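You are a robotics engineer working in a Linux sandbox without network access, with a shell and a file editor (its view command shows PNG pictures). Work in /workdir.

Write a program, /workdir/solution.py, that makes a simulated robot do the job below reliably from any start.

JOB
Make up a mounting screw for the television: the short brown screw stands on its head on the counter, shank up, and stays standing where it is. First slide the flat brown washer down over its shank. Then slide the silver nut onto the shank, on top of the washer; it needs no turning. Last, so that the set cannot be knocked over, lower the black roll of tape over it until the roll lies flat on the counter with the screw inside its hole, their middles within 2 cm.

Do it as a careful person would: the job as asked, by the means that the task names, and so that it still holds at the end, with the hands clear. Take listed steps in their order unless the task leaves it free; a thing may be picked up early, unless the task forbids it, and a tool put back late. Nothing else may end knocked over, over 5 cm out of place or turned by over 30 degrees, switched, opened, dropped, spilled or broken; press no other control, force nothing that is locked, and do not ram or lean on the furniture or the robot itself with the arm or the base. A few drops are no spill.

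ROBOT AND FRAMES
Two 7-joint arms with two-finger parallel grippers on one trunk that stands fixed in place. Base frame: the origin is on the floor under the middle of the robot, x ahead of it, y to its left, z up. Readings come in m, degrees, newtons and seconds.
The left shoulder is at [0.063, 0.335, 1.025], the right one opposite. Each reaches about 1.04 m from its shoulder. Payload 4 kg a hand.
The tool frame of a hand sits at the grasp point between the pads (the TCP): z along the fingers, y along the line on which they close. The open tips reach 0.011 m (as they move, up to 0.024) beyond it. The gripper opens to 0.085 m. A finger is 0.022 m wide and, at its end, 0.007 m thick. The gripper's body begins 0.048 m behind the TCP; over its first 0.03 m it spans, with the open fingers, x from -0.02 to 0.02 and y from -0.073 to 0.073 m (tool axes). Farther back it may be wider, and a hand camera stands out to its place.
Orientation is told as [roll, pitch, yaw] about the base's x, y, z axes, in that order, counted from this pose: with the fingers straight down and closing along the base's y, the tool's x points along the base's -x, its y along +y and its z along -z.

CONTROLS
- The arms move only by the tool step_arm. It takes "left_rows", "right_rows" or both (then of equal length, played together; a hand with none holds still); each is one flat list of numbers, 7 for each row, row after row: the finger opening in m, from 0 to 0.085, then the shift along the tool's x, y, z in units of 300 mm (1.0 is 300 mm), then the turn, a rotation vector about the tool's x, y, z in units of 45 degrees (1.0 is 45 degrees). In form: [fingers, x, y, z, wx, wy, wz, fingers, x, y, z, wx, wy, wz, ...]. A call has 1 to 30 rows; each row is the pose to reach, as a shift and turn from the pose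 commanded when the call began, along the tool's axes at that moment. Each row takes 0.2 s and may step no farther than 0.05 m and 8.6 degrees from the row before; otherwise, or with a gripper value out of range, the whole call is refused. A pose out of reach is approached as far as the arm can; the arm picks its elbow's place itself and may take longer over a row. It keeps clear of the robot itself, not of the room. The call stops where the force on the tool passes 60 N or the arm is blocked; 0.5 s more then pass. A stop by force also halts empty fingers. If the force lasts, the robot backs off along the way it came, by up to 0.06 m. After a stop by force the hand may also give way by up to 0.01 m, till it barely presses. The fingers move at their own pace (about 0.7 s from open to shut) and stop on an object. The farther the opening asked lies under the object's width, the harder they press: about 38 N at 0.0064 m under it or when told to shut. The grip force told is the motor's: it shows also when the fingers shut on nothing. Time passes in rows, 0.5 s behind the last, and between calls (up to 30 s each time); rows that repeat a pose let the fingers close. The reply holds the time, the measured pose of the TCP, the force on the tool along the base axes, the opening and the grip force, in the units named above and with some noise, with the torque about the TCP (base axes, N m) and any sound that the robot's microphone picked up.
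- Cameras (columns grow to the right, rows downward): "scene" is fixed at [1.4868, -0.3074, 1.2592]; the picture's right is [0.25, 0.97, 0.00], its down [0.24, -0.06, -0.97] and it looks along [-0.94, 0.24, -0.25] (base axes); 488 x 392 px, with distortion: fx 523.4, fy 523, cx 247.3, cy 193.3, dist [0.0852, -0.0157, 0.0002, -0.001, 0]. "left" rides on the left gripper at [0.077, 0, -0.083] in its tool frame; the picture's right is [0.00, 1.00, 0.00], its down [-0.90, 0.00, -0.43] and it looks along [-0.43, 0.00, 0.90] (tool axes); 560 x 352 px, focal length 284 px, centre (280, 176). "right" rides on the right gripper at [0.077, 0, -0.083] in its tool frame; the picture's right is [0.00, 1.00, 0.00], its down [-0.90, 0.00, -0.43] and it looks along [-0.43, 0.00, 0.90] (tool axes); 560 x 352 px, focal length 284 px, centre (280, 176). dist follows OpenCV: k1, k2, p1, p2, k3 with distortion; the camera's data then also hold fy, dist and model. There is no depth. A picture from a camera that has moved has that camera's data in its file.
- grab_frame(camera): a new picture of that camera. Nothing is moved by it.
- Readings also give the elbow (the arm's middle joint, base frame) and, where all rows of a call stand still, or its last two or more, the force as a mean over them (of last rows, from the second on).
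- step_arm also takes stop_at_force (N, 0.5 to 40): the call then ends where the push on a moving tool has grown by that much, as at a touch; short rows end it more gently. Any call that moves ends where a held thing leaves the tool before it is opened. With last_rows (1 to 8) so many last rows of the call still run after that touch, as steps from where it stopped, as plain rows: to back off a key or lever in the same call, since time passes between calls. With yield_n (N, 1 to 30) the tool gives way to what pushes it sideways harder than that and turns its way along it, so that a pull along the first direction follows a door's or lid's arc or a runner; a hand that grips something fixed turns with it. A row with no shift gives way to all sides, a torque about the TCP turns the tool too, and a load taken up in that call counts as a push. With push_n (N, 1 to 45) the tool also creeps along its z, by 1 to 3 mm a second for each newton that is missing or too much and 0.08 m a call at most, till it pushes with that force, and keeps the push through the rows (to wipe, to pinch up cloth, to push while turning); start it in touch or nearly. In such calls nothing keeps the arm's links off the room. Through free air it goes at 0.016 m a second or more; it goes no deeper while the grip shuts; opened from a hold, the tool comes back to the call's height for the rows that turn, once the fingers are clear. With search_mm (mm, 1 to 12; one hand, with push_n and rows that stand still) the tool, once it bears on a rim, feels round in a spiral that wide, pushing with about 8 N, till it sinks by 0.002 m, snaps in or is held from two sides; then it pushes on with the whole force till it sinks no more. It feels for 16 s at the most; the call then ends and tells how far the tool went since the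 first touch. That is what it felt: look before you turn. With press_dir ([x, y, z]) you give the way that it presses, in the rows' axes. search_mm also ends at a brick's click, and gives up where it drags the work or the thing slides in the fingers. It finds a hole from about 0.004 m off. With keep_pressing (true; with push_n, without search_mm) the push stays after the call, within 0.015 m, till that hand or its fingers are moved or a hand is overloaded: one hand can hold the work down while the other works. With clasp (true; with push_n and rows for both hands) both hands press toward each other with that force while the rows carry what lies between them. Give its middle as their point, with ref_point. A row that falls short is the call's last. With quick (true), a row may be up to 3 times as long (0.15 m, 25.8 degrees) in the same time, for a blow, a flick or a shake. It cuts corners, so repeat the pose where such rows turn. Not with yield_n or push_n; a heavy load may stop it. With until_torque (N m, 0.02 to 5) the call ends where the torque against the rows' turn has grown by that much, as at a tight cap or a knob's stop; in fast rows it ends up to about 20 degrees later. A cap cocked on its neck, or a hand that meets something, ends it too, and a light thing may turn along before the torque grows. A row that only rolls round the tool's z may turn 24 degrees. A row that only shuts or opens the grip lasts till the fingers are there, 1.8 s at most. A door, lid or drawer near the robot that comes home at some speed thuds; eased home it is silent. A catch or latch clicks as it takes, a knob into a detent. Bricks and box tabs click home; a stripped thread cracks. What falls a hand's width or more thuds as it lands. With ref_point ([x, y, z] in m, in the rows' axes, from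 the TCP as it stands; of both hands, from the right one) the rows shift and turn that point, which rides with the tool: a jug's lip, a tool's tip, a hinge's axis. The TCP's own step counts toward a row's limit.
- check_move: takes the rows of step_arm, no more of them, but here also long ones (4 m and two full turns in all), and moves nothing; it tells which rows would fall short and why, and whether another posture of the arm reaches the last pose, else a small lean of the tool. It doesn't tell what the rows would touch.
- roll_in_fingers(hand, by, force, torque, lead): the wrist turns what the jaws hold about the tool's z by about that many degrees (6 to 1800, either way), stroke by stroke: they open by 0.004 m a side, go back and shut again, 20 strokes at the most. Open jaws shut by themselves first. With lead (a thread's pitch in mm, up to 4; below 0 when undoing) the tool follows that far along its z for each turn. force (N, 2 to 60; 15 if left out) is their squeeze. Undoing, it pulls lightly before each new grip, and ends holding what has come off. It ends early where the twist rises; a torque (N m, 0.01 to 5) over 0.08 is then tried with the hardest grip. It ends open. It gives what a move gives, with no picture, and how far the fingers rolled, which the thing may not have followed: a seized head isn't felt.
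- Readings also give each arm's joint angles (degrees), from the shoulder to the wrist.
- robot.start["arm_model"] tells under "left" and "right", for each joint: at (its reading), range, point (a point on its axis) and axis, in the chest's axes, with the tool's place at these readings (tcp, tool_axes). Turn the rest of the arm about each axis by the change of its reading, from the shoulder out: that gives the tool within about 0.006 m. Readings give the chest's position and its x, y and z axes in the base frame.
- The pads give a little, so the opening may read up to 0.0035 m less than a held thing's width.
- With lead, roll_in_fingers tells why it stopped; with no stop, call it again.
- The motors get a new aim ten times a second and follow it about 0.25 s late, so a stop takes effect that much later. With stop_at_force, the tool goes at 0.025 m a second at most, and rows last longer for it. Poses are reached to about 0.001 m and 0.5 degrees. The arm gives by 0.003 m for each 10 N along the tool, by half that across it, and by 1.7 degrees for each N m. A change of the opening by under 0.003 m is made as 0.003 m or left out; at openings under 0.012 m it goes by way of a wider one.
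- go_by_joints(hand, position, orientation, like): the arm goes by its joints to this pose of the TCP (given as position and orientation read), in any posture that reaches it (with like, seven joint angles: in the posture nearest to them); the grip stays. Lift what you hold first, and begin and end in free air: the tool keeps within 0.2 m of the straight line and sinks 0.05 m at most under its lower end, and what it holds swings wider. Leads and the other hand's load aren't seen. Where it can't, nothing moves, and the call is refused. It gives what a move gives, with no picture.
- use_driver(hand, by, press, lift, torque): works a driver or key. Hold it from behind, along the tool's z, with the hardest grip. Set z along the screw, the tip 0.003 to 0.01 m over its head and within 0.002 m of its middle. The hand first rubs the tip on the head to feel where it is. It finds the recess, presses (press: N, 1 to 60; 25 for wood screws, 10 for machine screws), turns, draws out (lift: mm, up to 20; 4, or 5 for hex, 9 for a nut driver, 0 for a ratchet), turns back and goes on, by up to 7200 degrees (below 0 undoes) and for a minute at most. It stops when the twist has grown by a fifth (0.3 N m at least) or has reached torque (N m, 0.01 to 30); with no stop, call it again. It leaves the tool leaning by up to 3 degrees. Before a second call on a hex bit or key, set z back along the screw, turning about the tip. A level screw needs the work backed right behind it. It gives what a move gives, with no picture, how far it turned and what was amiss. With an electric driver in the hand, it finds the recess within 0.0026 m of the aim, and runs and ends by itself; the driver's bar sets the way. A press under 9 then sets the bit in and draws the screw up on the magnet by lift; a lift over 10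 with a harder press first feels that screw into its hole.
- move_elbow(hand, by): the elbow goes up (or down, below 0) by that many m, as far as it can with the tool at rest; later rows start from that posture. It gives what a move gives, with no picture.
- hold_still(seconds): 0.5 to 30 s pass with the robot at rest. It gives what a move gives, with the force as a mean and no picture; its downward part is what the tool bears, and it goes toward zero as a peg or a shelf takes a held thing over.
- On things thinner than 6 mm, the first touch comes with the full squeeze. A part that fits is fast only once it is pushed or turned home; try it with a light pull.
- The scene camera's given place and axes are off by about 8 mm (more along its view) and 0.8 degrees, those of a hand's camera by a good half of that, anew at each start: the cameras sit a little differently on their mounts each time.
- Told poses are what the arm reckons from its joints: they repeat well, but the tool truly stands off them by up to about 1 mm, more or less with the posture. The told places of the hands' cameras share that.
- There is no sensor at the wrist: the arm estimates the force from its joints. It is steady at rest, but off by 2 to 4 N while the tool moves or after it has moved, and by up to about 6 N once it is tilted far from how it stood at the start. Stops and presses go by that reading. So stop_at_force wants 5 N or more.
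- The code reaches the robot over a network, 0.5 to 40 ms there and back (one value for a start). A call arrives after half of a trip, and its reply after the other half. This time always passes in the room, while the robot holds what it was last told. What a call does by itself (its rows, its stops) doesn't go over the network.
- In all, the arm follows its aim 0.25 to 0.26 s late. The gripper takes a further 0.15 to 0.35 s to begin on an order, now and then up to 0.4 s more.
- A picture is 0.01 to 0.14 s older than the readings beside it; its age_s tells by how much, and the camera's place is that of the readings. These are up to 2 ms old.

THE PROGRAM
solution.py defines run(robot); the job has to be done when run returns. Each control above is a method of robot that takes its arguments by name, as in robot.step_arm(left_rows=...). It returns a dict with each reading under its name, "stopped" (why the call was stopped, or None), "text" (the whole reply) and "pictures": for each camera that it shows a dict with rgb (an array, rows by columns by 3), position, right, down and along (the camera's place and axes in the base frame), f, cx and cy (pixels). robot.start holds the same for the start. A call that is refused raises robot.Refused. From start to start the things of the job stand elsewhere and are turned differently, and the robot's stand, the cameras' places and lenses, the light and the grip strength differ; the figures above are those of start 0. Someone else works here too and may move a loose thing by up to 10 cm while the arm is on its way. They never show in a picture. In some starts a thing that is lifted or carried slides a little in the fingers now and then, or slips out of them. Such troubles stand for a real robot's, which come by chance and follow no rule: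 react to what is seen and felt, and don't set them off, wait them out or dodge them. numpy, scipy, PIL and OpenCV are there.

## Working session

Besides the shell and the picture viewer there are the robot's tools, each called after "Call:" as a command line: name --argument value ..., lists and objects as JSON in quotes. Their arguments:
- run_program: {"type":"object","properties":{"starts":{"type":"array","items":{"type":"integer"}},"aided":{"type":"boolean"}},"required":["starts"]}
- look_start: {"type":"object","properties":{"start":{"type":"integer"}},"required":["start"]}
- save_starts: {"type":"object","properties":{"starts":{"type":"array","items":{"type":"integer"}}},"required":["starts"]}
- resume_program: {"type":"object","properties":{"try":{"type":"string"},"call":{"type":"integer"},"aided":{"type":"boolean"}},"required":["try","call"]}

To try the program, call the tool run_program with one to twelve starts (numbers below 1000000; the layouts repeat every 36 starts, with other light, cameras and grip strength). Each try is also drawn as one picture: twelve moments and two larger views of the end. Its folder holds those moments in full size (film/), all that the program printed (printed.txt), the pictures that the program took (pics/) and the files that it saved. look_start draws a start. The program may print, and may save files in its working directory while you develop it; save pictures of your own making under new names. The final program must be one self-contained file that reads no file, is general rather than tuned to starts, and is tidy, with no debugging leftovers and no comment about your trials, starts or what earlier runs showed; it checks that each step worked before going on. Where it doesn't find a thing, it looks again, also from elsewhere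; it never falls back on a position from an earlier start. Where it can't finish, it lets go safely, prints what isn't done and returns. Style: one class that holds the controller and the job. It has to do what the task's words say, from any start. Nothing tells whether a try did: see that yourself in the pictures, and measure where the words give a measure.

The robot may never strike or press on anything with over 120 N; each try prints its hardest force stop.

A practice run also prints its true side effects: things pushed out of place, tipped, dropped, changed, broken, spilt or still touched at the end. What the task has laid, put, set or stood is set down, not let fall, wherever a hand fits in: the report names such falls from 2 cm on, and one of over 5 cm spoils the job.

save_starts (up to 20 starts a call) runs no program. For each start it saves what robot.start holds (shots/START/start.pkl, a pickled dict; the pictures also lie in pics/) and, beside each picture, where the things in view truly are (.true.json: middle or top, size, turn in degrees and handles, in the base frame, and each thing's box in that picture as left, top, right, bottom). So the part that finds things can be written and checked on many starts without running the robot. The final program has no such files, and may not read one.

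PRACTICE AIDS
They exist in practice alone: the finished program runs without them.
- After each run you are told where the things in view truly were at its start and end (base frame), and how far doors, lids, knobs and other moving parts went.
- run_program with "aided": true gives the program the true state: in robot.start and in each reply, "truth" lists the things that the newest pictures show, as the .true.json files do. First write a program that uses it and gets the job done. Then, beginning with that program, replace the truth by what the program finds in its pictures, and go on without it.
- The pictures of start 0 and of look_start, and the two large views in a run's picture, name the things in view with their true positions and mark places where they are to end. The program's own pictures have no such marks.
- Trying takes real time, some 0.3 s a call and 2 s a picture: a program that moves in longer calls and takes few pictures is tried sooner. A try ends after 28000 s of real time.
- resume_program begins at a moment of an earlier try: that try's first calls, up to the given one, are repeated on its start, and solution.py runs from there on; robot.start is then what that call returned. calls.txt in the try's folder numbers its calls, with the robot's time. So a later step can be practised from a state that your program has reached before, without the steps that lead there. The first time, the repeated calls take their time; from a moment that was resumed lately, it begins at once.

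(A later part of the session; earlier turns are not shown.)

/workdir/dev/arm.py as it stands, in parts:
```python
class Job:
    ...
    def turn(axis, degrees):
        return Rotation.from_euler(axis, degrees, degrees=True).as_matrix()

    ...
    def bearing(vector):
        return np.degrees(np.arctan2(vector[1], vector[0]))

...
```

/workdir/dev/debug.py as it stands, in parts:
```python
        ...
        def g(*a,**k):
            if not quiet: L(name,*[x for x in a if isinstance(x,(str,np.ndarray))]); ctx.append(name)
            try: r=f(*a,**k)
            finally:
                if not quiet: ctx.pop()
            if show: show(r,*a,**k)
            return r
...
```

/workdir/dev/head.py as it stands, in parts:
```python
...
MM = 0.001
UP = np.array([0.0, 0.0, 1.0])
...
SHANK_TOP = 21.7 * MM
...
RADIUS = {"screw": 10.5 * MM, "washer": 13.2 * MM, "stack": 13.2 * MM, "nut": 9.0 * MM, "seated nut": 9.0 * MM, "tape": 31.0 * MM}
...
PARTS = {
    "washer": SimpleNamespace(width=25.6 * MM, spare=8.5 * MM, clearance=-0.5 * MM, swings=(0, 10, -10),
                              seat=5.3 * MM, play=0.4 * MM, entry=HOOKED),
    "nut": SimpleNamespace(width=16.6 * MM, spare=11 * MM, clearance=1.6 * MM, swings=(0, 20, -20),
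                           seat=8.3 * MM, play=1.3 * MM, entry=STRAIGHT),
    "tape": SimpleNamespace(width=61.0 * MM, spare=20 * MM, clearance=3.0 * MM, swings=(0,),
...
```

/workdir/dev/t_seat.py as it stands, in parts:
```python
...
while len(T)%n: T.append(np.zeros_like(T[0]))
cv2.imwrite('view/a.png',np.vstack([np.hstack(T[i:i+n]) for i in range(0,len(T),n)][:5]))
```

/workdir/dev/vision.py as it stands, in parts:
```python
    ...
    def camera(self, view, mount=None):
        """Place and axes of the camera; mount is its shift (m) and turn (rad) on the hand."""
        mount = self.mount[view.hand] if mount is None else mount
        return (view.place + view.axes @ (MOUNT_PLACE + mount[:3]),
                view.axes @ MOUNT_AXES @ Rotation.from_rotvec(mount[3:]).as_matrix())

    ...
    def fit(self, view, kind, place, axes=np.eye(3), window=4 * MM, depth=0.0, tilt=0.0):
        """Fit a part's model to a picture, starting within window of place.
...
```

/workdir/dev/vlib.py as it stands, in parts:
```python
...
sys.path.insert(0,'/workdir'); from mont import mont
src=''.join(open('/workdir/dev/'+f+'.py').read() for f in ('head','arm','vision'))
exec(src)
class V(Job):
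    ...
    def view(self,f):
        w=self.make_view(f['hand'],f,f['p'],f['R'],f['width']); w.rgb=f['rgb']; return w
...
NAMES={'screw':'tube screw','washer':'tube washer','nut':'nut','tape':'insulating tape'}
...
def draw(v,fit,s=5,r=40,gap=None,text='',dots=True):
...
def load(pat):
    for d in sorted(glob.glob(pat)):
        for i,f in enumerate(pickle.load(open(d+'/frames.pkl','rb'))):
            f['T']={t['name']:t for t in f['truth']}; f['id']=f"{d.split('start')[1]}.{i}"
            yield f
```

Call:
run_program --starts '[0,1,2,3,5,6,7,9,10,11]' --aided true

```text
start 0: the program ran to its end; ended at 101 s after 75 calls; force stops 0; side effects: none; picture: runs/020_start0/film.png
truly, at the start (base frame, m): tube washer middle [0.606, 0.117, 0.901], turned 55.0 degrees; tube screw middle [0.501, 0.189, 0.911], turned -90.0 degrees; nut middle [0.489, 0.061, 0.904], turned 131.0 degrees; insulating tape middle [0.743, -0.255, 0.909], turned -43.0 degrees; counter front strip top [0.56, 0.075, 0.9], turned -90.0 degrees
truly, at the end (base frame, m): tube washer middle [0.485, 0.179, 0.905], turned 83.0 degrees; tube screw middle [0.501, 0.189, 0.911], turned -90.0 degrees; nut middle [0.489, 0.061, 0.904], turned 131.0 degrees; insulating tape middle [0.743, -0.255, 0.909], turned -43.0 degrees; counter front strip top [0.56, 0.075, 0.9], turned -90.0 degrees; enamel mug middle [0.52, -0.555, 0.94], turned -180.0 degrees
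DROP washer -6.0 -> [-16.12  -9.95   5.  ] 18 0

start 1: the program ran to its end; ended at 100 s after 72 calls; force stops 0; side effects: none; picture: runs/020_start1/film.png
truly, at the start (base frame, m): tube washer middle [0.457, -0.006, 0.901], turned 59.0 degrees; tube screw middle [0.451, 0.166, 0.911], turned -90.0 degrees; nut middle [0.596, 0.047, 0.904], turned 19.0 degrees; insulating tape middle [0.651, -0.06, 0.909], turned 27.0 degrees; counter front strip top [0.51, 0.025, 0.9], turned -90.0 degrees
truly, at the end (base frame, m): tube washer middle [0.437, 0.175, 0.906], turned 73.0 degrees; tube screw middle [0.451, 0.166, 0.911], turned -90.0 degrees; nut middle [0.596, 0.047, 0.904], turned 19.0 degrees; insulating tape middle [0.651, -0.06, 0.909], turned 27.0 degrees; counter front strip top [0.51, 0.025, 0.9], turned -90.0 degrees; cross-head screwdriver middle [0.876, 0.28, 0.913], turned 16.0 degrees; flat screwdriver middle [0.827, 0.387, 0.912], turned 32.0 degrees
DROP washer -16.5 -> [-13.7   9.1   6. ] 20 0

start 2: the program ran to its end; ended at 99 s after 72 calls; force stops 0; side effects: none; picture: runs/020_start2/film.png
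truly, at the start (base frame, m): tube washer middle [0.411, 0.263, 0.901], turned 173.0 degrees; tube screw middle [0.481, 0.197, 0.911], turned -90.0 degrees; nut middle [0.444, -0.028, 0.904], turned -172.0 degrees; insulating tape middle [0.807, -0.236, 0.909], turned -132.0 degrees; counter front strip top [0.51, 0.025, 0.9], turned -90.0 degrees
truly, at the end (base frame, m): tube washer middle [0.466, 0.205, 0.906], turned -164.0 degrees; tube screw middle [0.481, 0.197, 0.911], turned -90.0 degrees; insulating tape middle [0.807, -0.236, 0.909], turned -132.0 degrees; counter front strip top [0.51, 0.025, 0.9], turned -90.0 degrees; cross-head screwdriver middle [0.876, 0.28, 0.913], turned 16.0 degrees; flat screwdriver middle [0.827, 0.387, 0.912], turned 32.0 degrees; lid middle [0.59, -0.605, 1.11], turned -90.0 degrees; enamel mug middle [0.47, -0.605, 0.94], turned 180.0 degrees; black rag middle [0.904, 0.103, 0.91], its own corners [[0.748, 0.118, 0.903], [0.897, -0.046, 0.903], [1.063, 0.11, 0.901], [0.903, 0.154, 0.908]], 60% lying open; water bottle middle [0.59, -0.605, 1.006], turned -90.0 degrees; kettle lid middle [0.478, -0.755, 1.037], turned 180.0 degrees
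DROP washer -17.8 -> [-15.07   7.72   6.  ] 19 0

start 3: the program ran to its end; ended at 88 s after 66 calls; force stops 0; side effects: none; picture: runs/020_start3/film.png
truly, at the start (base frame, m): tube washer middle [0.475, 0.081, 0.901], turned -25.0 degrees; tube screw middle [0.523, -0.134, 0.911], turned -90.0 degrees; nut middle [0.584, -0.184, 0.904], turned -19.0 degrees; insulating tape middle [0.744, -0.365, 0.909], turned -94.0 degrees; counter front strip top [0.51, -0.025, 0.9], turned -90.0 degrees; cross-head screwdriver middle [0.876, 0.23, 0.913], turned 16.0 degrees; flat screwdriver middle [0.827, 0.337, 0.912], turned 32.0 degrees; black rag middle [0.904, 0.053, 0.91], its own corners [[0.748, 0.068, 0.903], [0.897, -0.096, 0.903], [1.063, 0.06, 0.901], [0.903, 0.104, 0.908]], 60% lying open; lid middle [0.59, -0.655, 1.11], turned -90.0 degrees
truly, at the end (base frame, m): tube washer middle [0.514, -0.138, 0.912], turned -61.0 degrees; tube screw middle [0.523, -0.134, 0.911], turned -90.0 degrees; nut middle [0.584, -0.184, 0.904], turned -19.0 degrees; insulating tape middle [0.744, -0.365, 0.909], turned -94.0 degrees; counter front strip top [0.51, -0.025, 0.9], turned -90.0 degrees; black rag middle [0.904, 0.053, 0.91], its own corners [[0.748, 0.068, 0.903], [0.897, -0.096, 0.903], [1.063, 0.06, 0.901], [0.903, 0.104, 0.908]], 60% lying open
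DROP washer -13.9 -> [-9.32 -4.67 12.  ] 60 0

start 5: the program ran to its end; ended at 159 s after 130 calls; force stops 0; side effects: none; picture: runs/020_start5/film.png
truly, at the start (base frame, m): tube washer middle [0.525, 0.129, 0.901], turned 63.0 degrees; tube screw middle [0.415, -0.045, 0.911], turned -90.0 degrees; nut middle [0.42, -0.305, 0.904], turned -41.0 degrees; insulating tape middle [0.672, -0.377, 0.909], turned -7.0 degrees; counter front strip top [0.46, -0.025, 0.9], turned -90.0 degrees; lid middle [0.54, -0.655, 1.11], turned -90.0 degrees; water bottle middle [0.54, -0.655, 1.006], turned -90.0 degrees; enamel mug middle [0.42, -0.655, 0.94], turned 180.0 degrees; steel parts dish middle [0.7, -0.6, 0.921], turned -90.0 degrees; kettle lid middle [0.428, -0.805, 1.037], turned 180.0 degrees; stove kettle middle [0.445, -0.805, 1.012], turned 180.0 degrees; cross-head screwdriver middle [0.826, 0.23, 0.913], turned 16.0 degrees
truly, at the end (base frame, m): tube washer middle [0.414, -0.028, 0.905], turned 86.0 degrees; tube screw middle [0.417, -0.048, 0.911], turned -91.0 degrees; nut middle [0.42, -0.305, 0.904], turned -41.0 degrees; insulating tape middle [0.672, -0.377, 0.909], turned -7.0 degrees; counter front strip top [0.46, -0.025, 0.9], turned -90.0 degrees; enamel mug middle [0.42, -0.655, 0.94], turned 180.0 degrees; water bottle middle [0.54, -0.655, 1.006], turned -90.0 degrees; kettle lid middle [0.428, -0.805, 1.037], turned 180.0 degrees; cross-head screwdriver middle [0.826, 0.23, 0.913], turned 16.0 degrees
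DROP washer -9.9 -> [-24.77  28.28   1.  ] 180 0
DROP washer -20.0 -> [-29.87  23.64   1.  ] 180 0
DROP washer -11.1 -> [-1.38 17.9   5.  ] 164 0

start 6: the program ran to its end; ended at 96 s after 69 calls; force stops 0; side effects: none; picture: runs/020_start6/film.png
truly, at the start (base frame, m): tube washer middle [0.596, 0.294, 0.901], turned -129.0 degrees; tube screw middle [0.421, 0.176, 0.911], turned -90.0 degrees; nut middle [0.398, -0.343, 0.904], turned 74.0 degrees; insulating tape middle [0.872, -0.122, 0.909], turned -163.0 degrees; counter front strip top [0.51, 0.025, 0.9], turned -90.0 degrees
truly, at the end (base frame, m): tube washer middle [0.406, 0.184, 0.906], turned -157.0 degrees; tube screw middle [0.421, 0.176, 0.911], turned -90.0 degrees; nut middle [0.398, -0.343, 0.904], turned 74.0 degrees; insulating tape middle [0.872, -0.122, 0.909], turned -163.0 degrees; counter front strip top [0.51, 0.025, 0.9], turned -90.0 degrees; lid middle [0.59, -0.605, 1.11], turned -90.0 degrees; enamel mug middle [0.47, -0.605, 0.94], turned 180.0 degrees; cross-head screwdriver middle [0.876, 0.28, 0.913], turned 16.0 degrees; flat screwdriver middle [0.827, 0.387, 0.912], turned 32.0 degrees; water bottle middle [0.59, -0.605, 1.006], turned -90.0 degrees
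DROP washer -19.6 -> [-15.12   8.63   6.  ] 20 0

start 7: the program ran to its end; ended at 90 s after 66 calls; force stops 0; side effects: none; picture: runs/020_start7/film.png
truly, at the start (base frame, m): tube washer middle [0.409, -0.074, 0.901], turned -69.0 degrees; tube screw middle [0.505, -0.042, 0.911], turned -90.0 degrees; nut middle [0.598, -0.124, 0.904], turned 146.0 degrees; insulating tape middle [0.823, -0.313, 0.909], turned 34.0 degrees; counter front strip top [0.51, -0.025, 0.9], turned -90.0 degrees
truly, at the end (base frame, m): tube washer middle [0.513, -0.047, 0.912], turned -116.0 degrees; tube screw middle [0.505, -0.042, 0.911], turned -90.0 degrees; nut middle [0.598, -0.124, 0.904], turned 146.0 degrees; insulating tape middle [0.823, -0.313, 0.909], turned 34.0 degrees; counter front strip top [0.51, -0.025, 0.9], turned -90.0 degrees; cross-head screwdriver middle [0.876, 0.23, 0.913], turned 16.0 degrees; black rag middle [0.904, 0.053, 0.91], its own corners [[0.748, 0.068, 0.903], [0.897, -0.096, 0.903], [1.063, 0.06, 0.901], [0.903, 0.104, 0.908]], 60% lying open
DROP washer -4.6 -> [ 7.51 -5.16 12.  ] 61 0

start 9: the program ran to its end; ended at 105 s after 72 calls; force stops 0; side effects: none; picture: runs/020_start9/film.png
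truly, at the start (base frame, m): tube washer middle [0.45, 0.367, 0.901], turned -155.0 degrees; tube screw middle [0.505, 0.119, 0.911], turned -90.0 degrees; nut middle [0.431, -0.017, 0.904], turned -151.0 degrees; insulating tape middle [0.843, -0.217, 0.909], turned -2.0 degrees; counter front strip top [0.51, 0.075, 0.9], turned -90.0 degrees
truly, at the end (base frame, m): tube washer middle [0.486, 0.129, 0.905], turned -173.0 degrees; tube screw middle [0.505, 0.119, 0.911], turned -90.0 degrees; nut middle [0.431, -0.017, 0.904], turned -151.0 degrees; insulating tape middle [0.843, -0.217, 0.909], turned -2.0 degrees; counter front strip top [0.51, 0.075, 0.9], turned -90.0 degrees; cross-head screwdriver middle [0.876, 0.33, 0.913], turned 16.0 degrees; black rag middle [0.904, 0.153, 0.91], its own corners [[0.748, 0.168, 0.903], [0.897, 0.004, 0.903], [1.063, 0.16, 0.901], [0.903, 0.204, 0.908]], 60% lying open; flat screwdriver middle [0.827, 0.437, 0.912], turned 32.0 degrees; water bottle middle [0.59, -0.555, 1.006], turned -90.0 degrees
DROP washer -19.0 -> [-18.65  10.34   5.  ] 16 0

start 10: the program ran to its end; ended at 20 s after 6 calls; force stops 0; side effects: none; picture: runs/020_start10/film.png
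truly, at the start (base frame, m): tube washer middle [0.459, 0.238, 0.901], turned 168.0 degrees; tube screw middle [0.432, 0.156, 0.911], turned -90.0 degrees; nut middle [0.436, -0.147, 0.904], turned 93.0 degrees; insulating tape middle [0.726, -0.098, 0.909], turned 10.0 degrees; counter front strip top [0.46, 0.025, 0.9], turned -90.0 degrees
truly, at the end (base frame, m): tube washer middle [0.459, 0.238, 0.901], turned 168.0 degrees; tube screw middle [0.432, 0.156, 0.911], turned -90.0 degrees; nut middle [0.436, -0.147, 0.904], turned 93.0 degrees; insulating tape middle [0.726, -0.098, 0.909], turned 10.0 degrees; counter front strip top [0.46, 0.025, 0.9], turned -90.0 degrees; enamel mug middle [0.42, -0.605, 0.94], turned 180.0 degrees; water bottle middle [0.54, -0.605, 1.006], turned -90.0 degrees; kettle lid middle [0.428, -0.755, 1.037], turned 180.0 degrees
Traceback (most recent call last):
  File "solution.py", line 798, in run
    try: j.work()
         ~~~~~~^^
  File "solution.py", line 811, in _work
    self.get_ready(); self.find("screw")
    ~~~~~~~~~~~~~~^^
  File "solution.py", line 170, in get_ready
    self.state.update(self.robot.go_by_joints(
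                      ~~~~~~~~~~~~~~~~~~~~~~~^
  File "solution.py", line 753, in go_by_joints
    def go_by_joints(s,**k): return rec('go_by_joints',k)
                                    ~~~^^^^^^^^^^^^^^^^^^
  File "solution.py", line 748, in rec
    r=getattr(robot,name)(**k); moves.append((name,k,{a:b for a,b in r.items() if a not in ('pictures','truth')},'/'.join(ctx),j.hand)); return r
Refused: it found no way there; nothing moved

start 11: the program ran to its end; ended at 154 s after 116 calls; force stops 0; side effects: none; picture: runs/020_start11/film.png
truly, at the start (base frame, m): tube washer middle [0.525, 0.219, 0.901], turned -110.0 degrees; tube screw middle [0.453, -0.04, 0.911], turned -90.0 degrees; nut middle [0.477, -0.28, 0.904], turned -44.0 degrees; insulating tape middle [0.752, -0.176, 0.909], turned -125.0 degrees; counter front strip top [0.51, -0.025, 0.9], turned -90.0 degrees
truly, at the end (base frame, m): tube washer middle [0.509, -0.02, 0.913], turned -173.0 degrees; tube screw middle [0.453, -0.04, 0.911], turned -90.0 degrees; nut middle [0.477, -0.28, 0.904], turned -44.0 degrees; insulating tape middle [0.752, -0.176, 0.909], turned -125.0 degrees; counter front strip top [0.51, -0.025, 0.9], turned -90.0 degrees; enamel mug middle [0.47, -0.655, 0.94], turned 180.0 degrees; lid middle [0.59, -0.655, 1.11], turned -90.0 degrees; water bottle middle [0.59, -0.655, 1.006], turned -90.0 degrees
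trouble it is no longer where it was
DROP washer -3.1 -> [-10.75  20.45   1.  ] 180 0
DROP washer -14.9 -> [56.33 19.54 13.  ] 90 0
```

```bash
cd /workdir; python3 - <<'E'
import pickle,glob,sys
for d in sorted(glob.glob('runs/020_*')):
    M=pickle.load(open(d+'/moves.pkl','rb'))
    print(d)
    for i,(n,k,r,c,h) in enumerate(M[:6]):
        if n=='go_by_joints' or i+1==len(M) or M[i+1][0]=='go_by_joints': print('   ',n,h,r['t'],r[h+'_joint angles'],r[h+'_position'],r['stopped'])
E
python3 - <<'E'
import pickle,glob
import numpy as np
f=sorted(glob.glob('/workdir/shots/*/start.pkl'))
s=pickle.load(open(f[0],'rb')); print([j['range'] for j in s['arm_model']['left']['joints']] if 'joints' in s['arm_model']['left'] else s['arm_model']['left'])
for x in f[:40]:
    s=pickle.load(open(x,'rb')); print(x.split('/')[-2],s['left_joint angles'],s['right_joint angles'],s['left_position'],s['right_position'])
E
```

```text
runs/020_start0
    step_arm left 6.3 [52.6, -20.9, 44.3, 84.4, 15.4, 110.2, 175.2] [0.2699, 0.4193, 1.2201] None
    go_by_joints left 16.4 [-29.3, -9.8, -4.5, 83.0, -0.6, 106.8, 2.5] [0.2703, 0.4198, 1.2206] None
    step_arm right 20.1 [52.9, -21.1, 44.8, 84.4, 15.4, 110.2, 175.4] [0.2698, -0.4203, 1.2199] None
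    go_by_joints right 29.4 [-29.6, -10.0, -4.5, 83.2, -0.6, 106.6, 2.6] [0.2699, -0.4202, 1.2201] None
runs/020_start1
    step_arm left 7.6 [-103.6, 28.1, -128.4, 82.1, 23.8, 114.2, 162.0] [0.2692, 0.4201, 1.2206] None
    go_by_joints left 16.2 [-32.3, -9.7, -6.3, 83.0, -1.1, 106.8, 3.4] [0.2701, 0.4206, 1.22] None
    step_arm right 19.7 [52.9, -21.0, 44.7, 84.3, 15.3, 110.2, 175.4] [0.27, -0.42, 1.2201] None
    go_by_joints right 29.1 [-29.7, -9.9, -4.8, 83.1, -0.6, 106.7, 2.6] [0.2702, -0.4199, 1.2202] None
runs/020_start10
    step_arm left 5.5 [52.6, -21.0, 44.5, 84.5, 15.4, 110.1, 175.4] [0.2698, 0.4203, 1.2197] None
    go_by_joints left 14.8 [-30.0, -9.8, -4.9, 83.1, -0.7, 106.8, 2.8] [0.2697, 0.4199, 1.2201] None
    step_arm right 20.4 [-100.5, 29.8, -129.1, 82.2, 25.2, 115.3, 158.6] [0.2694, -0.42, 1.2201] None
runs/020_start11
    step_arm left 5.9 [53.6, -21.2, 45.1, 84.3, 15.5, 110.3, 175.1] [0.2705, 0.4203, 1.2199] None
    go_by_joints left 15.3 [-30.8, -9.9, -5.6, 83.1, -0.8, 106.7, 3.0] [0.2699, 0.4199, 1.2205] None
    step_arm right 18.8 [-97.3, 31.8, -130.3, 82.3, 26.7, 116.4, 155.2] [0.2695, -0.4198, 1.2199] None
    go_by_joints right 27.1 [-32.2, -9.7, -6.4, 83.0, -1.1, 106.8, 3.2] [0.27, -0.4201, 1.2199] None
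runs/020_start2
    step_arm left 5.3 [-95.3, 32.7, -130.8, 82.3, 27.5, 117.3, 153.2] [0.2694, 0.4197, 1.2199] None
    go_by_joints left 13.5 [-33.0, -9.8, -6.9, 83.0, -1.2, 106.8, 3.4] [0.2703, 0.42, 1.2197] None
    step_arm right 19.3 [-98.6, 30.3, -128.9, 82.0, 25.8, 115.8, 157.3] [0.2708, -0.4193, 1.2201] None
    go_by_joints right 28.5 [-31.8, -9.7, -5.9, 82.9, -1.2, 106.8, 3.2] [0.2705, -0.4202, 1.2204] None
runs/020_start3
    step_arm left 8.1 [52.4, -21.2, 44.4, 84.5, 15.2, 109.9, 175.4] [0.2701, 0.4198, 1.22] None
    go_by_joints left 17.4 [-30.9, -9.9, -5.6, 83.1, -0.8, 106.8, 3.0] [0.2696, 0.4198, 1.2203] None
    step_arm right 19.4 [78.6, -32.6, 44.8, 84.4, 25.1, 117.3, 153.6] [0.2698, -0.4199, 1.2201] None
    go_by_joints right 27.7 [-29.9, -9.7, -4.7, 83.0, -0.8, 106.9, 2.7] [0.27, -0.4198, 1.2199] None
runs/020_start5
    step_arm left 6.7 [53.6, -21.4, 44.8, 84.5, 15.8, 110.3, 174.8] [0.2697, 0.4209, 1.2195] None
    go_by_joints left 16.0 [-31.3, -9.7, -5.8, 83.0, -0.9, 106.8, 3.1] [0.2703, 0.4201, 1.22] None
    step_arm right 19.9 [91.1, 18.0, 143.7, 84.3, -11.4, 109.8, -129.9] [0.2699, -0.4192, 1.2207] None
    go_by_joints right 28.5 [-30.7, -9.8, -5.2, 83.1, -1.0, 106.8, 3.0] [0.2702, -0.42, 1.22] None
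runs/020_start6
    step_arm left 7.5 [-100.3, 30.1, -129.4, 82.3, 25.4, 115.3, 158.6] [0.2689, 0.4199, 1.22] None
    go_by_joints left 16.0 [-32.2, -9.9, -6.1, 83.1, -1.3, 106.6, 3.6] [0.2702, 0.4204, 1.2199] None
    step_arm right 20.8 [52.8, -21.2, 44.6, 84.6, 15.5, 110.0, 175.3] [0.2699, -0.4208, 1.2193] None
    go_by_joints right 30.2 [-29.1, -9.9, -4.3, 83.1, -0.6, 106.8, 2.4] [0.2699, -0.4196, 1.2203] None
runs/020_start7
    step_arm left 6.4 [53.8, -21.3, 45.1, 84.3, 15.7, 110.5, 175.1] [0.2696, 0.4204, 1.2198] None
    go_by_joints left 15.7 [-31.8, -9.8, -6.1, 83.1, -1.1, 106.8, 3.2] [0.2697, 0.42, 1.22] None
    step_arm right 19.5 [-94.6, 32.6, -130.2, 82.0, 27.6, 117.4, 152.9] [0.2712, -0.4194, 1.22] None
    go_by_joints right 28.5 [-31.9, -9.9, -6.2, 83.1, -1.1, 106.6, 3.1] [0.2699, -0.4197, 1.2201] None
runs/020_start9
    step_arm left 7.1 [52.8, -21.1, 44.5, 84.5, 15.5, 110.2, 175.2] [0.2694, 0.42, 1.2196] None
    go_by_joints left 16.4 [-30.9, -9.9, -5.5, 83.0, -0.8, 106.8, 3.1] [0.2699, 0.4202, 1.2204] None
    step_arm right 20.1 [52.6, -21.0, 44.7, 84.5, 15.4, 110.0, 175.5] [0.2702, -0.4208, 1.2191] None
    go_by_joints right 29.5 [-29.3, -9.8, -4.1, 83.0, -0.8, 106.8, 2.5] [0.2701, -0.4201, 1.2205] None
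{'at': [32.04, 0.24, 3.08, 78.64, -0.03, 101.12, 151.04], 'range': [[-175.0, 175.0], [-126.0, 126.0], [-175.0, 175.0], [2.0, 145.0], [-175.0, 175.0], [-117.0, 117.0], [-175.0, 175.0]], 'point': [[0.06, 0.33, -0.1284], [0.0629, 0.3346, 0.0], [0.067, 0.3395, 0.2104], [0.0646, 0.3335, 0.4208], [0.2405, 0.2289, 0.461], [0.3313, 0.1784, 0.4814], [0.3312, 0.1782, 0.314]], 'axis': [[0.0, 0.0, -1.0], [0.5305, 0.8477, 0.0], [0.0035, -0.0022, 1.0], [0.4841, 0.875, 0.0002], [0.8585, -0.475, 0.193], [0.4842, 0.875, -0.0003], [0.0, -0.0003, -1.0]], 'slides': [False, False, False, False, False, False, False], 'tcp': [0.3312, 0.1782, 0.1719], 'tool_axes': [[-1.0, 0.0, 0.0], [0.0, 1.0, -0.0003], [0.0, -0.0003, -1.0]]}
0 [32.0, 0.2, 3.1, 78.6, 0.0, 101.1, 151.0] [11.0, 3.9, -22.7, 81.1, 1.5, 95.3, 146.5] [0.3313, 0.1782, 1.1968] [0.3439, -0.1524, 1.1645]
1 [-36.4, 12.2, -64.7, 85.6, 11.0, 89.2, 152.1] [30.7, 5.6, -3.5, 76.7, 0.4, 97.7, 145.9] [0.3962, 0.2336, 1.1244] [0.3517, -0.134, 1.176]
10 [31.3, 1.0, 1.8, 76.9, -0.1, 102.0, 150.5] [-1.7, 13.2, -31.9, 76.3, 7.0, 92.3, 150.6] [0.3341, 0.173, 1.2016] [0.424, -0.1796, 1.1399]
11 [31.4, 6.9, -3.9, 75.2, 0.4, 98.1, 144.7] [-40.8, 22.4, -84.2, 83.9, 22.4, 93.3, 138.4] [0.3553, 0.1234, 1.1767] [0.4008, -0.2263, 1.128]
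12 [-35.4, 19.7, -77.1, 78.3, 19.3, 96.7, 141.4] [29.3, 2.1, -1.0, 75.3, 0.1, 102.6, 149.8] [0.4049, 0.2171, 1.1522] [0.3376, -0.1669, 1.2045]
13 [27.6, 8.0, -9.7, 75.2, 1.4, 97.0, 142.9] [32.4, 3.9, 0.5, 73.7, -0.1, 102.3, 148.1] [0.3582, 0.115, 1.1705] [0.3446, -0.1507, 1.2024]
14 [1.4, 12.5, -27.6, 73.7, 5.8, 95.2, 152.2] [132.5, -18.6, 91.7, 76.7, 19.2, 102.0, 143.4] [0.4222, 0.1818, 1.1558] [0.399, -0.2286, 1.1838]
15 [5.2, 7.4, -15.0, 84.0, 1.9, 88.9, 159.8] [14.9, 19.7, -22.6, 69.9, 7.5, 91.7, 143.9] [0.4053, 0.2159, 1.1267] [0.4464, -0.1094, 1.1226]
16 [27.9, 28.0, -18.0, 50.6, 8.5, 102.5, 137.9] [118.5, -30.4, 68.4, 91.5, 28.5, 99.4, 131.9] [0.4589, 0.0331, 1.1565] [0.3696, -0.2735, 1.1358]
17 [23.8, 22.4, -14.8, 64.6, 5.6, 93.8, 142.8] [111.9, -30.4, 61.5, 88.5, 27.5, 105.4, 133.8] [0.4529, 0.0767, 1.1258] [0.3505, -0.2978, 1.1671]
18 [19.2, 36.0, -22.7, 52.6, 13.1, 93.6, 143.0] [112.6, -23.9, 70.8, 88.1, 22.8, 99.4, 140.5] [0.5397, 0.0609, 1.0777] [0.367, -0.2772, 1.156]
19 [33.5, 8.4, -2.9, 70.4, 0.4, 101.2, 143.8] [-4.2, 14.1, -36.3, 76.1, 8.3, 92.5, 148.9] [0.3589, 0.1132, 1.1928] [0.4238, -0.1771, 1.1387]
2 [-46.2, 27.0, -95.7, 84.7, 27.3, 97.4, 133.6] [-13.3, 16.6, -49.4, 79.8, 12.6, 89.2, 144.8] [0.3905, 0.2435, 1.1359] [0.4242, -0.1779, 1.1171]
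20 [1.5, 18.9, -35.8, 81.4, 10.9, 83.1, 142.9] [-9.0, 18.6, -46.4, 84.2, 13.5, 82.9, 142.4] [0.4383, 0.139, 1.0786] [0.4303, -0.1616, 1.0782]
21 [-49.2, 4.3, -1.7, 84.7, 0.1, 90.9, -132.5] [30.6, 6.2, -4.2, 75.9, 0.5, 97.9, 145.2] [0.2941, 0.5846, 1.1399] [0.3533, -0.129, 1.1768]
22 [42.2, 13.5, 2.1, 69.6, -0.5, 96.8, 139.9] [117.4, -32.7, 77.3, 83.7, 32.6, 102.1, 145.5] [0.3712, 0.0611, 1.1624] [0.42, -0.3433, 1.142]
23 [19.7, 37.0, -23.7, 51.0, 14.1, 94.3, 142.0] [104.4, -28.4, 56.4, 83.3, 25.4, 111.4, 138.3] [0.5412, 0.0531, 1.0776] [0.3311, -0.3193, 1.2049]
24 [7.8, 14.9, -23.8, 73.8, 6.0, 92.5, 149.4] [120.5, -26.3, 71.2, 81.7, 25.9, 105.7, 136.3] [0.4325, 0.1558, 1.1367] [0.3741, -0.2681, 1.1831]
25 [-36.4, 26.3, -85.5, 84.3, 26.3, 93.0, 132.9] [-16.9, 14.2, -48.9, 83.6, 10.7, 87.0, 148.3] [0.4086, 0.2118, 1.1153] [0.4163, -0.1956, 1.1089]
26 [25.9, 5.2, -8.1, 74.5, 0.7, 100.4, 146.2] [31.6, 3.1, -0.2, 80.0, 0.0, 96.9, 148.2] [0.3487, 0.1411, 1.1915] [0.344, -0.1529, 1.1732]
27 [29.1, 4.0, -3.6, 77.7, 0.2, 98.3, 147.3] [32.0, 4.0, -0.3, 75.7, 0.0, 100.3, 147.7] [0.3467, 0.147, 1.1802] [0.3456, -0.1478, 1.1911]
28 [38.5, 10.8, 0.3, 72.1, 0.0, 97.1, 141.8] [133.2, -17.4, 94.6, 78.7, 17.8, 99.4, 144.7] [0.3663, 0.0868, 1.1676] [0.4004, -0.2252, 1.1722]
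29 [-30.1, 20.8, -71.2, 85.5, 19.7, 87.5, 139.2] [31.5, 3.1, -0.3, 79.0, 0.0, 97.9, 148.3] [0.4142, 0.2003, 1.0998] [0.3436, -0.153, 1.1787]
3 [23.0, 35.8, -15.6, 46.9, 9.1, 98.1, 145.6] [108.1, -24.6, 63.6, 80.4, 23.2, 109.5, 141.5] [0.5404, 0.0581, 1.1036] [0.3484, -0.3, 1.2076]
30 [37.0, 9.5, -0.5, 77.4, 0.1, 93.1, 142.6] [-29.2, 18.1, -67.9, 80.7, 16.7, 92.2, 143.0] [0.3635, 0.0963, 1.1476] [0.4115, -0.2049, 1.1312]
31 [19.1, 1.6, -11.5, 81.8, 0.3, 96.7, 149.4] [35.9, -0.8, 7.7, 77.8, 0.1, 102.9, 151.9] [0.3371, 0.1671, 1.1726] [0.326, -0.187, 1.2064]
32 [29.7, 4.8, -3.2, 72.0, 0.3, 103.2, 147.2] [35.6, 6.6, 0.9, 78.1, 0.0, 95.3, 145.1] [0.3466, 0.1459, 1.2068] [0.3559, -0.1226, 1.1627]
33 [29.9, 40.5, -10.7, 42.6, 7.0, 97.4, 142.9] [114.6, -34.5, 73.9, 85.9, 34.0, 102.4, 144.2] [0.5431, 0.0059, 1.0776] [0.4119, -0.3549, 1.1369]
34 [31.5, 3.0, 0.3, 75.4, 0.0, 101.6, 148.8] [-2.1, 17.2, -38.5, 77.3, 10.6, 89.1, 144.7] [0.3417, 0.1577, 1.1984] [0.4331, -0.1543, 1.1149]
35 [8.5, 19.8, -29.1, 79.1, 9.5, 83.6, 142.7] [132.1, -18.3, 92.3, 77.7, 18.6, 100.9, 144.0] [0.4435, 0.1207, 1.0778] [0.3989, -0.2284, 1.1787]
4 [41.0, 12.5, 2.0, 68.3, -0.5, 99.2, 140.8] [122.4, -29.1, 73.7, 91.6, 27.7, 96.5, 132.4] [0.369, 0.0728, 1.1759] [0.3805, -0.2583, 1.1241]
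5 [27.8, 27.3, -16.2, 45.6, 7.8, 107.9, 140.1] [52.6, 16.0, 86.1, 88.4, -16.0, 90.4, -146.8] [0.4574, 0.0487, 1.1871] [0.41, -0.4069, 1.1191]
6 [-0.6, 13.7, -31.8, 72.7, 7.2, 95.6, 150.4] [5.3, 17.7, -31.4, 72.5, 9.2, 92.1, 144.9] [0.4244, 0.1761, 1.1562] [0.4385, -0.1388, 1.1296]
7 [39.4, 11.6, 1.2, 68.8, -0.3, 99.9, 141.9] [-48.4, 21.2, -89.9, 82.2, 21.4, 97.2, 141.3] [0.3663, 0.0835, 1.18] [0.3879, -0.2477, 1.152]
8 [-22.9, 4.6, 19.6, 80.2, -1.5, 95.5, -137.8] [32.4, 3.9, 0.0, 78.1, 0.0, 98.0, 147.6] [0.3264, 0.5554, 1.1646] [0.3463, -0.1467, 1.1789]
9 [-7.4, 10.9, -33.5, 86.1, 6.0, 84.9, 153.9] [36.2, 9.2, -0.9, 73.4, 0.1, 97.4, 142.9] [0.4128, 0.2021, 1.1011] [0.3623, -0.1015, 1.1713]
```

```bash
cd /workdir; cat > dev/t_odd.py <<'E'
import sys; sys.path.insert(0,'/workdir/dev')
from vlib import *
T=[]
for d in sorted(glob.glob(sys.argv[1])):
    F=pickle.load(open(d+'/frames.pkl','rb'))
    if len(F)<5: continue
    for f in F[-3:]:
        im=cv2.cvtColor(f['rgb'],cv2.COLOR_RGB2BGR)[110:270,200:360]; im=cv2.resize(im,None,fx=1.5,fy=1.5,interpolation=cv2.INTER_CUBIC)
        cv2.putText(im,d.split('start')[1],(3,14),0,.5,(0,255,255)); T.append(im)
n=6
while len(T)%n: T.append(np.zeros_like(T[0]))
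cv2.imwrite('view/a.png',np.vstack([np.hstack(T[i:i+n]) for i in range(0,len(T),n)]))
E
python3 dev/t_odd.py 'runs/020_*'
```

```text
(no output)
```

View /workdir/view/a.png

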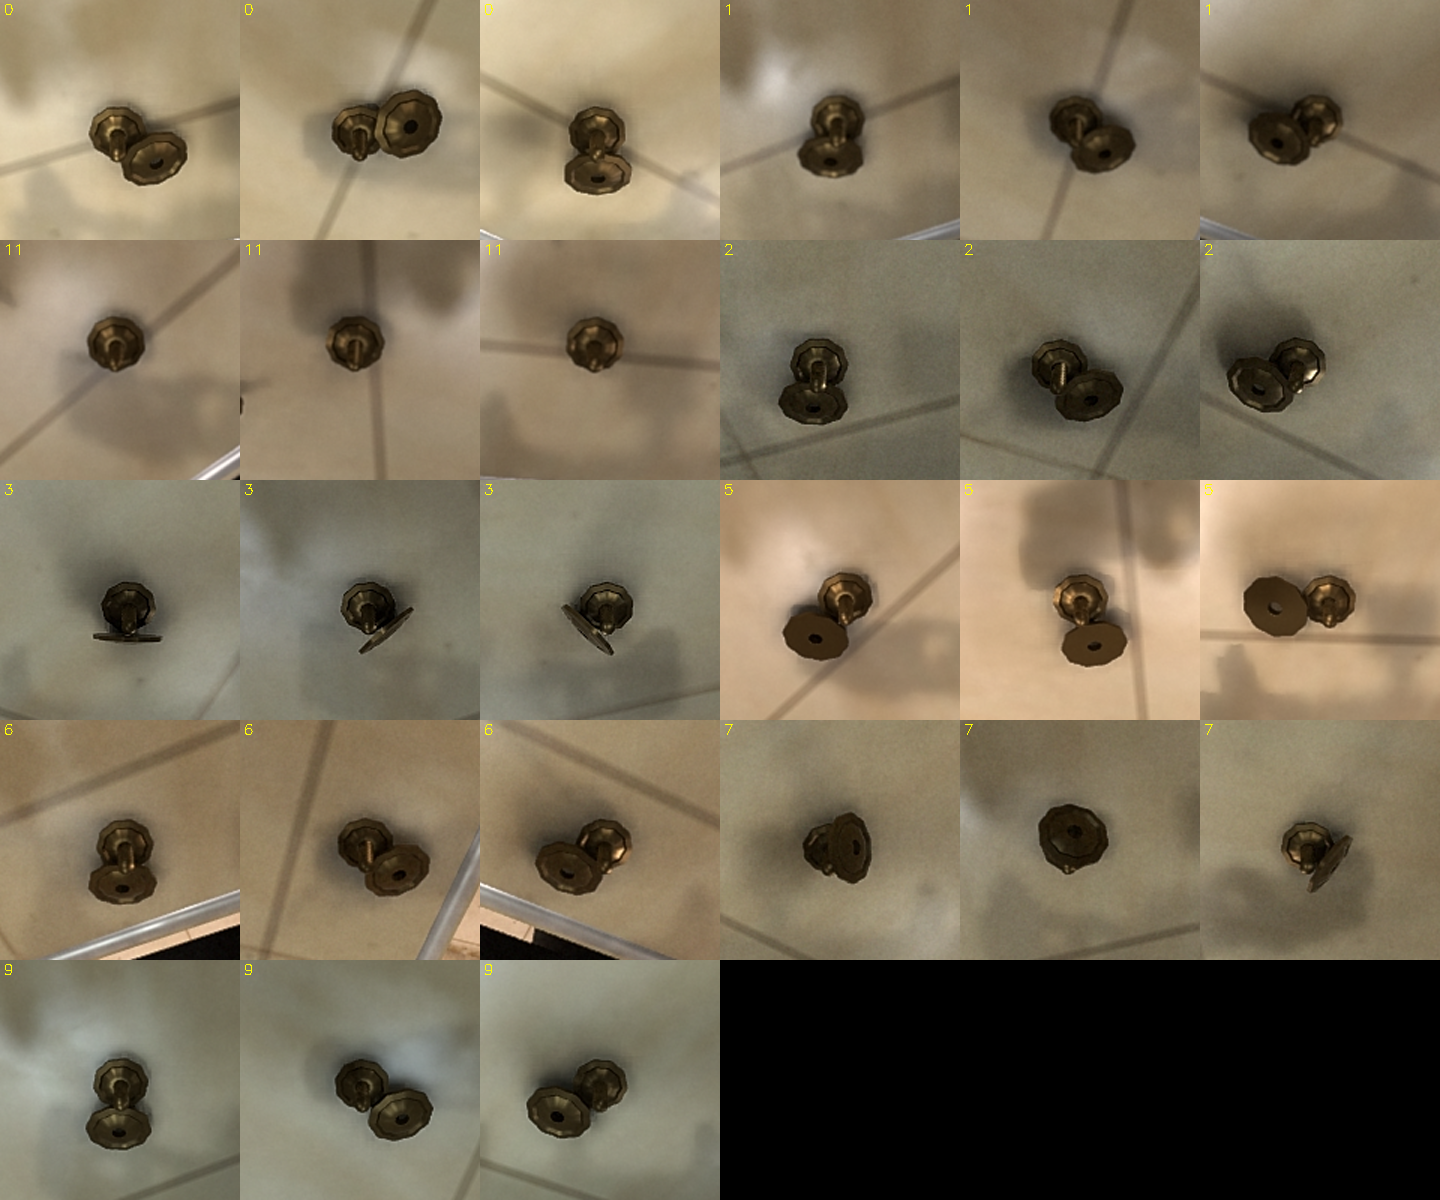

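```bash
cd /workdir; python3 - <<'E'
import json,glob,numpy as np
rows=[]
for d in sorted(glob.glob('shots/*'),key=lambda x:int(x.split('/')[1])):
    T={}
    for f in glob.glob(d+'/pics/*.true.json'):
        j=json.load(open(f)); j=j if isinstance(j,list) else j.get('things',j)
        for t in j: T[t['name']]=t
    s=T['counter front strip']
    if not rows: print(s); print(T['nut'])
    e=s.get('top',s.get('centre'))[0]-0.15
    rows.append([int(d.split('/')[1]),e]+[T[n]['centre'][0]-e if n in T else np.nan for n in ('tube screw','tube washer','nut','insulating tape')]+[min(np.linalg.norm(np.array(T['tube screw']['centre'][:2])-T[n]['centre'][:2]) for n in ('tube washer','nut','insulating tape') if n in T)])
R=np.array(rows); np.set_printoptions(suppress=True,precision=3); print(np.nanmin(R,0),np.nanmax(R,0)); print(np.sort(R[:,2])[:10])
E
```

```text
{'name': 'counter front strip', 'top': [0.56, 0.075, 0.9], 'size': [1.16, 0.25], 'yaw': -90.0}
{'name': 'nut', 'centre': [0.489, 0.061, 0.904], 'size': [0.019, 0.016, 0.008], 'yaw': 131.0, 'tilt': 0, 'foot_top_z': [0.9, 0.908], 'box': [197, 204, 211, 217]}
[0.    0.31  0.057 0.024 0.019 0.283 0.049] [35.     0.41   0.257  0.277  0.279  0.517  0.241]
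[0.057 0.061 0.061 0.079 0.088 0.091 0.091 0.093 0.094 0.105]
```

```bash
cd /workdir; cat >> dev/vision.py <<'E'

    def fit_askew(self, view, kind, around, screw):
        """The best fit of a part that rests at a slant: on one edge near around, or on the screw."""
        radius, eye = RADIUS[kind], self.camera(view)[0]
        starts = [(screw + PARTS[kind].seat * UP, np.eye(3), 2 * radius)] * (kind == "nut")
        for direction in range(0, 360, 30):
            for tilt in (20, 40, 60, 90):
                axes = self.turn("z", direction) @ self.turn("y", tilt)
                if axes[:, 2] @ (eye - around) > 0.3 * np.linalg.norm(eye - around):
                    starts.append((around + radius * np.sin(np.radians(tilt)) * UP, axes, radius + 12 * MM))
                    if tilt < 90 and kind != "tape":
                        starts.append((screw + (SHANK_TOP - 2 * MM) * UP, axes, 4 * MM))
        fits = [self.fit(view, kind, place, axes, window, depth=MM, tilt=0.1) for place, axes, window in starts]
        return max(fits, key=lambda found: found.score)
E
cat > dev/t_odd2.py <<'E'
import sys; sys.path.insert(0,'/workdir/dev')
from vlib import *
T=[]; v=V(); kind=sys.argv[2]
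for d in sorted(glob.glob(sys.argv[1])):
    F=pickle.load(open(d+'/frames.pkl','rb'))
    if len(F)<5: continue
    for f in F[-3:]:
        v.mount[f['hand']]=f['mount']; v.calibrated={f['hand']}; w=v.view(f); t0=time.time()
        Tr={t['name']:t for g in F for t in g['truth']}; s=np.r_[Tr['tube screw']['centre'][:2],.9]; t=Tr[NAMES[kind]]
        r=v.fit_askew(w,kind,s,s); mid=r.place+r.axes[:,2]*{'washer':.001,'nut':.004,'tape':.0095}[kind]
        print(d[-7:],round(r.score,2),'err',(mid-t['centre'])*1000,'tilt',round(np.degrees(np.arccos(min(1,r.axes[2,2])))),t['tilt'],'dir',round(v.bearing(r.axes[:,2])),round(v.bearing(np.array(t['centre'])-s)),round(time.time()-t0,1))
        T.append(draw(v,r,s=2 if kind!='tape' else 1.2,r=60 if kind!='tape' else 100,text=d.split('start')[1]))
n=6
while len(T)%n: T.append(np.zeros_like(T[0]))
cv2.imwrite('view/a.png',np.vstack([np.hstack(T[i:i+n]) for i in range(0,len(T),n)]))
E
python3 dev/t_odd2.py 'runs/020_*' washer
```

```text
_start0 0.87 err [0.46 0.4  0.37] tilt 18 18 dir -144 -148 1.8
_start0 0.78 err [0.16 0.4  0.36] tilt 18 18 dir -143 -148 1.7
_start0 0.86 err [0.19 0.49 0.39] tilt 18 18 dir -143 -148 1.7
_start1 0.63 err [ 1.4  -0.31 -0.45] tilt 16 20 dir 123 147 1.7
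_start1 0.67 err [ 0.3  -0.42 -0.72] tilt 20 20 dir 147 147 1.7
_start1 0.73 err [-0.04 -0.08 -0.78] tilt 20 20 dir 153 147 1.7
start11 0.52 err [-58.49 -21.18  -7.5 ] tilt 18 90 dir 111 20 1.8
start11 0.54 err [-58.8  -19.94  -7.55] tilt 18 90 dir 89 20 1.7
start11 0.49 err [-57.11 -17.34  -7.54] tilt 18 90 dir -147 20 1.8
_start2 0.84 err [-0.1   0.53 -0.77] tilt 19 19 dir 154 152 1.6
_start2 0.72 err [ 0.23  0.17 -0.62] tilt 18 19 dir 155 152 1.6
_start2 0.81 err [ 0.34  0.29 -0.64] tilt 20 19 dir 156 152 1.7
_start3 0.57 err [ 5.94  4.71 -6.62] tilt 21 60 dir -54 -156 1.6
_start3 0.57 err [ 7.35  2.74 -6.53] tilt 18 60 dir 112 -156 1.7
_start3 0.6 err [ 6.76  3.83 -6.51] tilt 18 60 dir -43 -156 1.7
_start5 0.8 err [-0.55  0.87  0.46] tilt 16 164 dir 103 99 1.7
_start5 0.81 err [-0.35  0.98  0.43] tilt 16 164 dir 104 99 1.5
_start5 0.82 err [-0.67  0.69  0.44] tilt 16 164 dir 101 99 1.5
_start6 0.72 err [-0.18 -1.13 -0.78] tilt 20 20 dir 156 152 1.5
_start6 0.77 err [-0.13 -1.14 -0.7 ] tilt 19 20 dir 156 152 1.7
_start6 0.84 err [ 0.08 -0.86 -0.59] tilt 19 20 dir 158 152 1.6
_start7 0.81 err [ 0.38  0.79 -0.16] tilt 61 61 dir -32 -32 1.6
_start7 0.77 err [ 0.13  0.49 -0.36] tilt 61 61 dir -33 -32 1.6
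_start7 0.58 err [-5.71  4.34 -6.55] tilt 24 61 dir -140 -32 1.5
_start9 0.88 err [ 0.73 -0.73  0.27] tilt 16 16 dir 157 152 1.5
_start9 0.86 err [ 0.32 -0.98  0.19] tilt 16 16 dir 156 152 1.7
_start9 0.83 err [ 0.68 -0.15  0.2 ] tilt 15 16 dir 153 152 1.7
```

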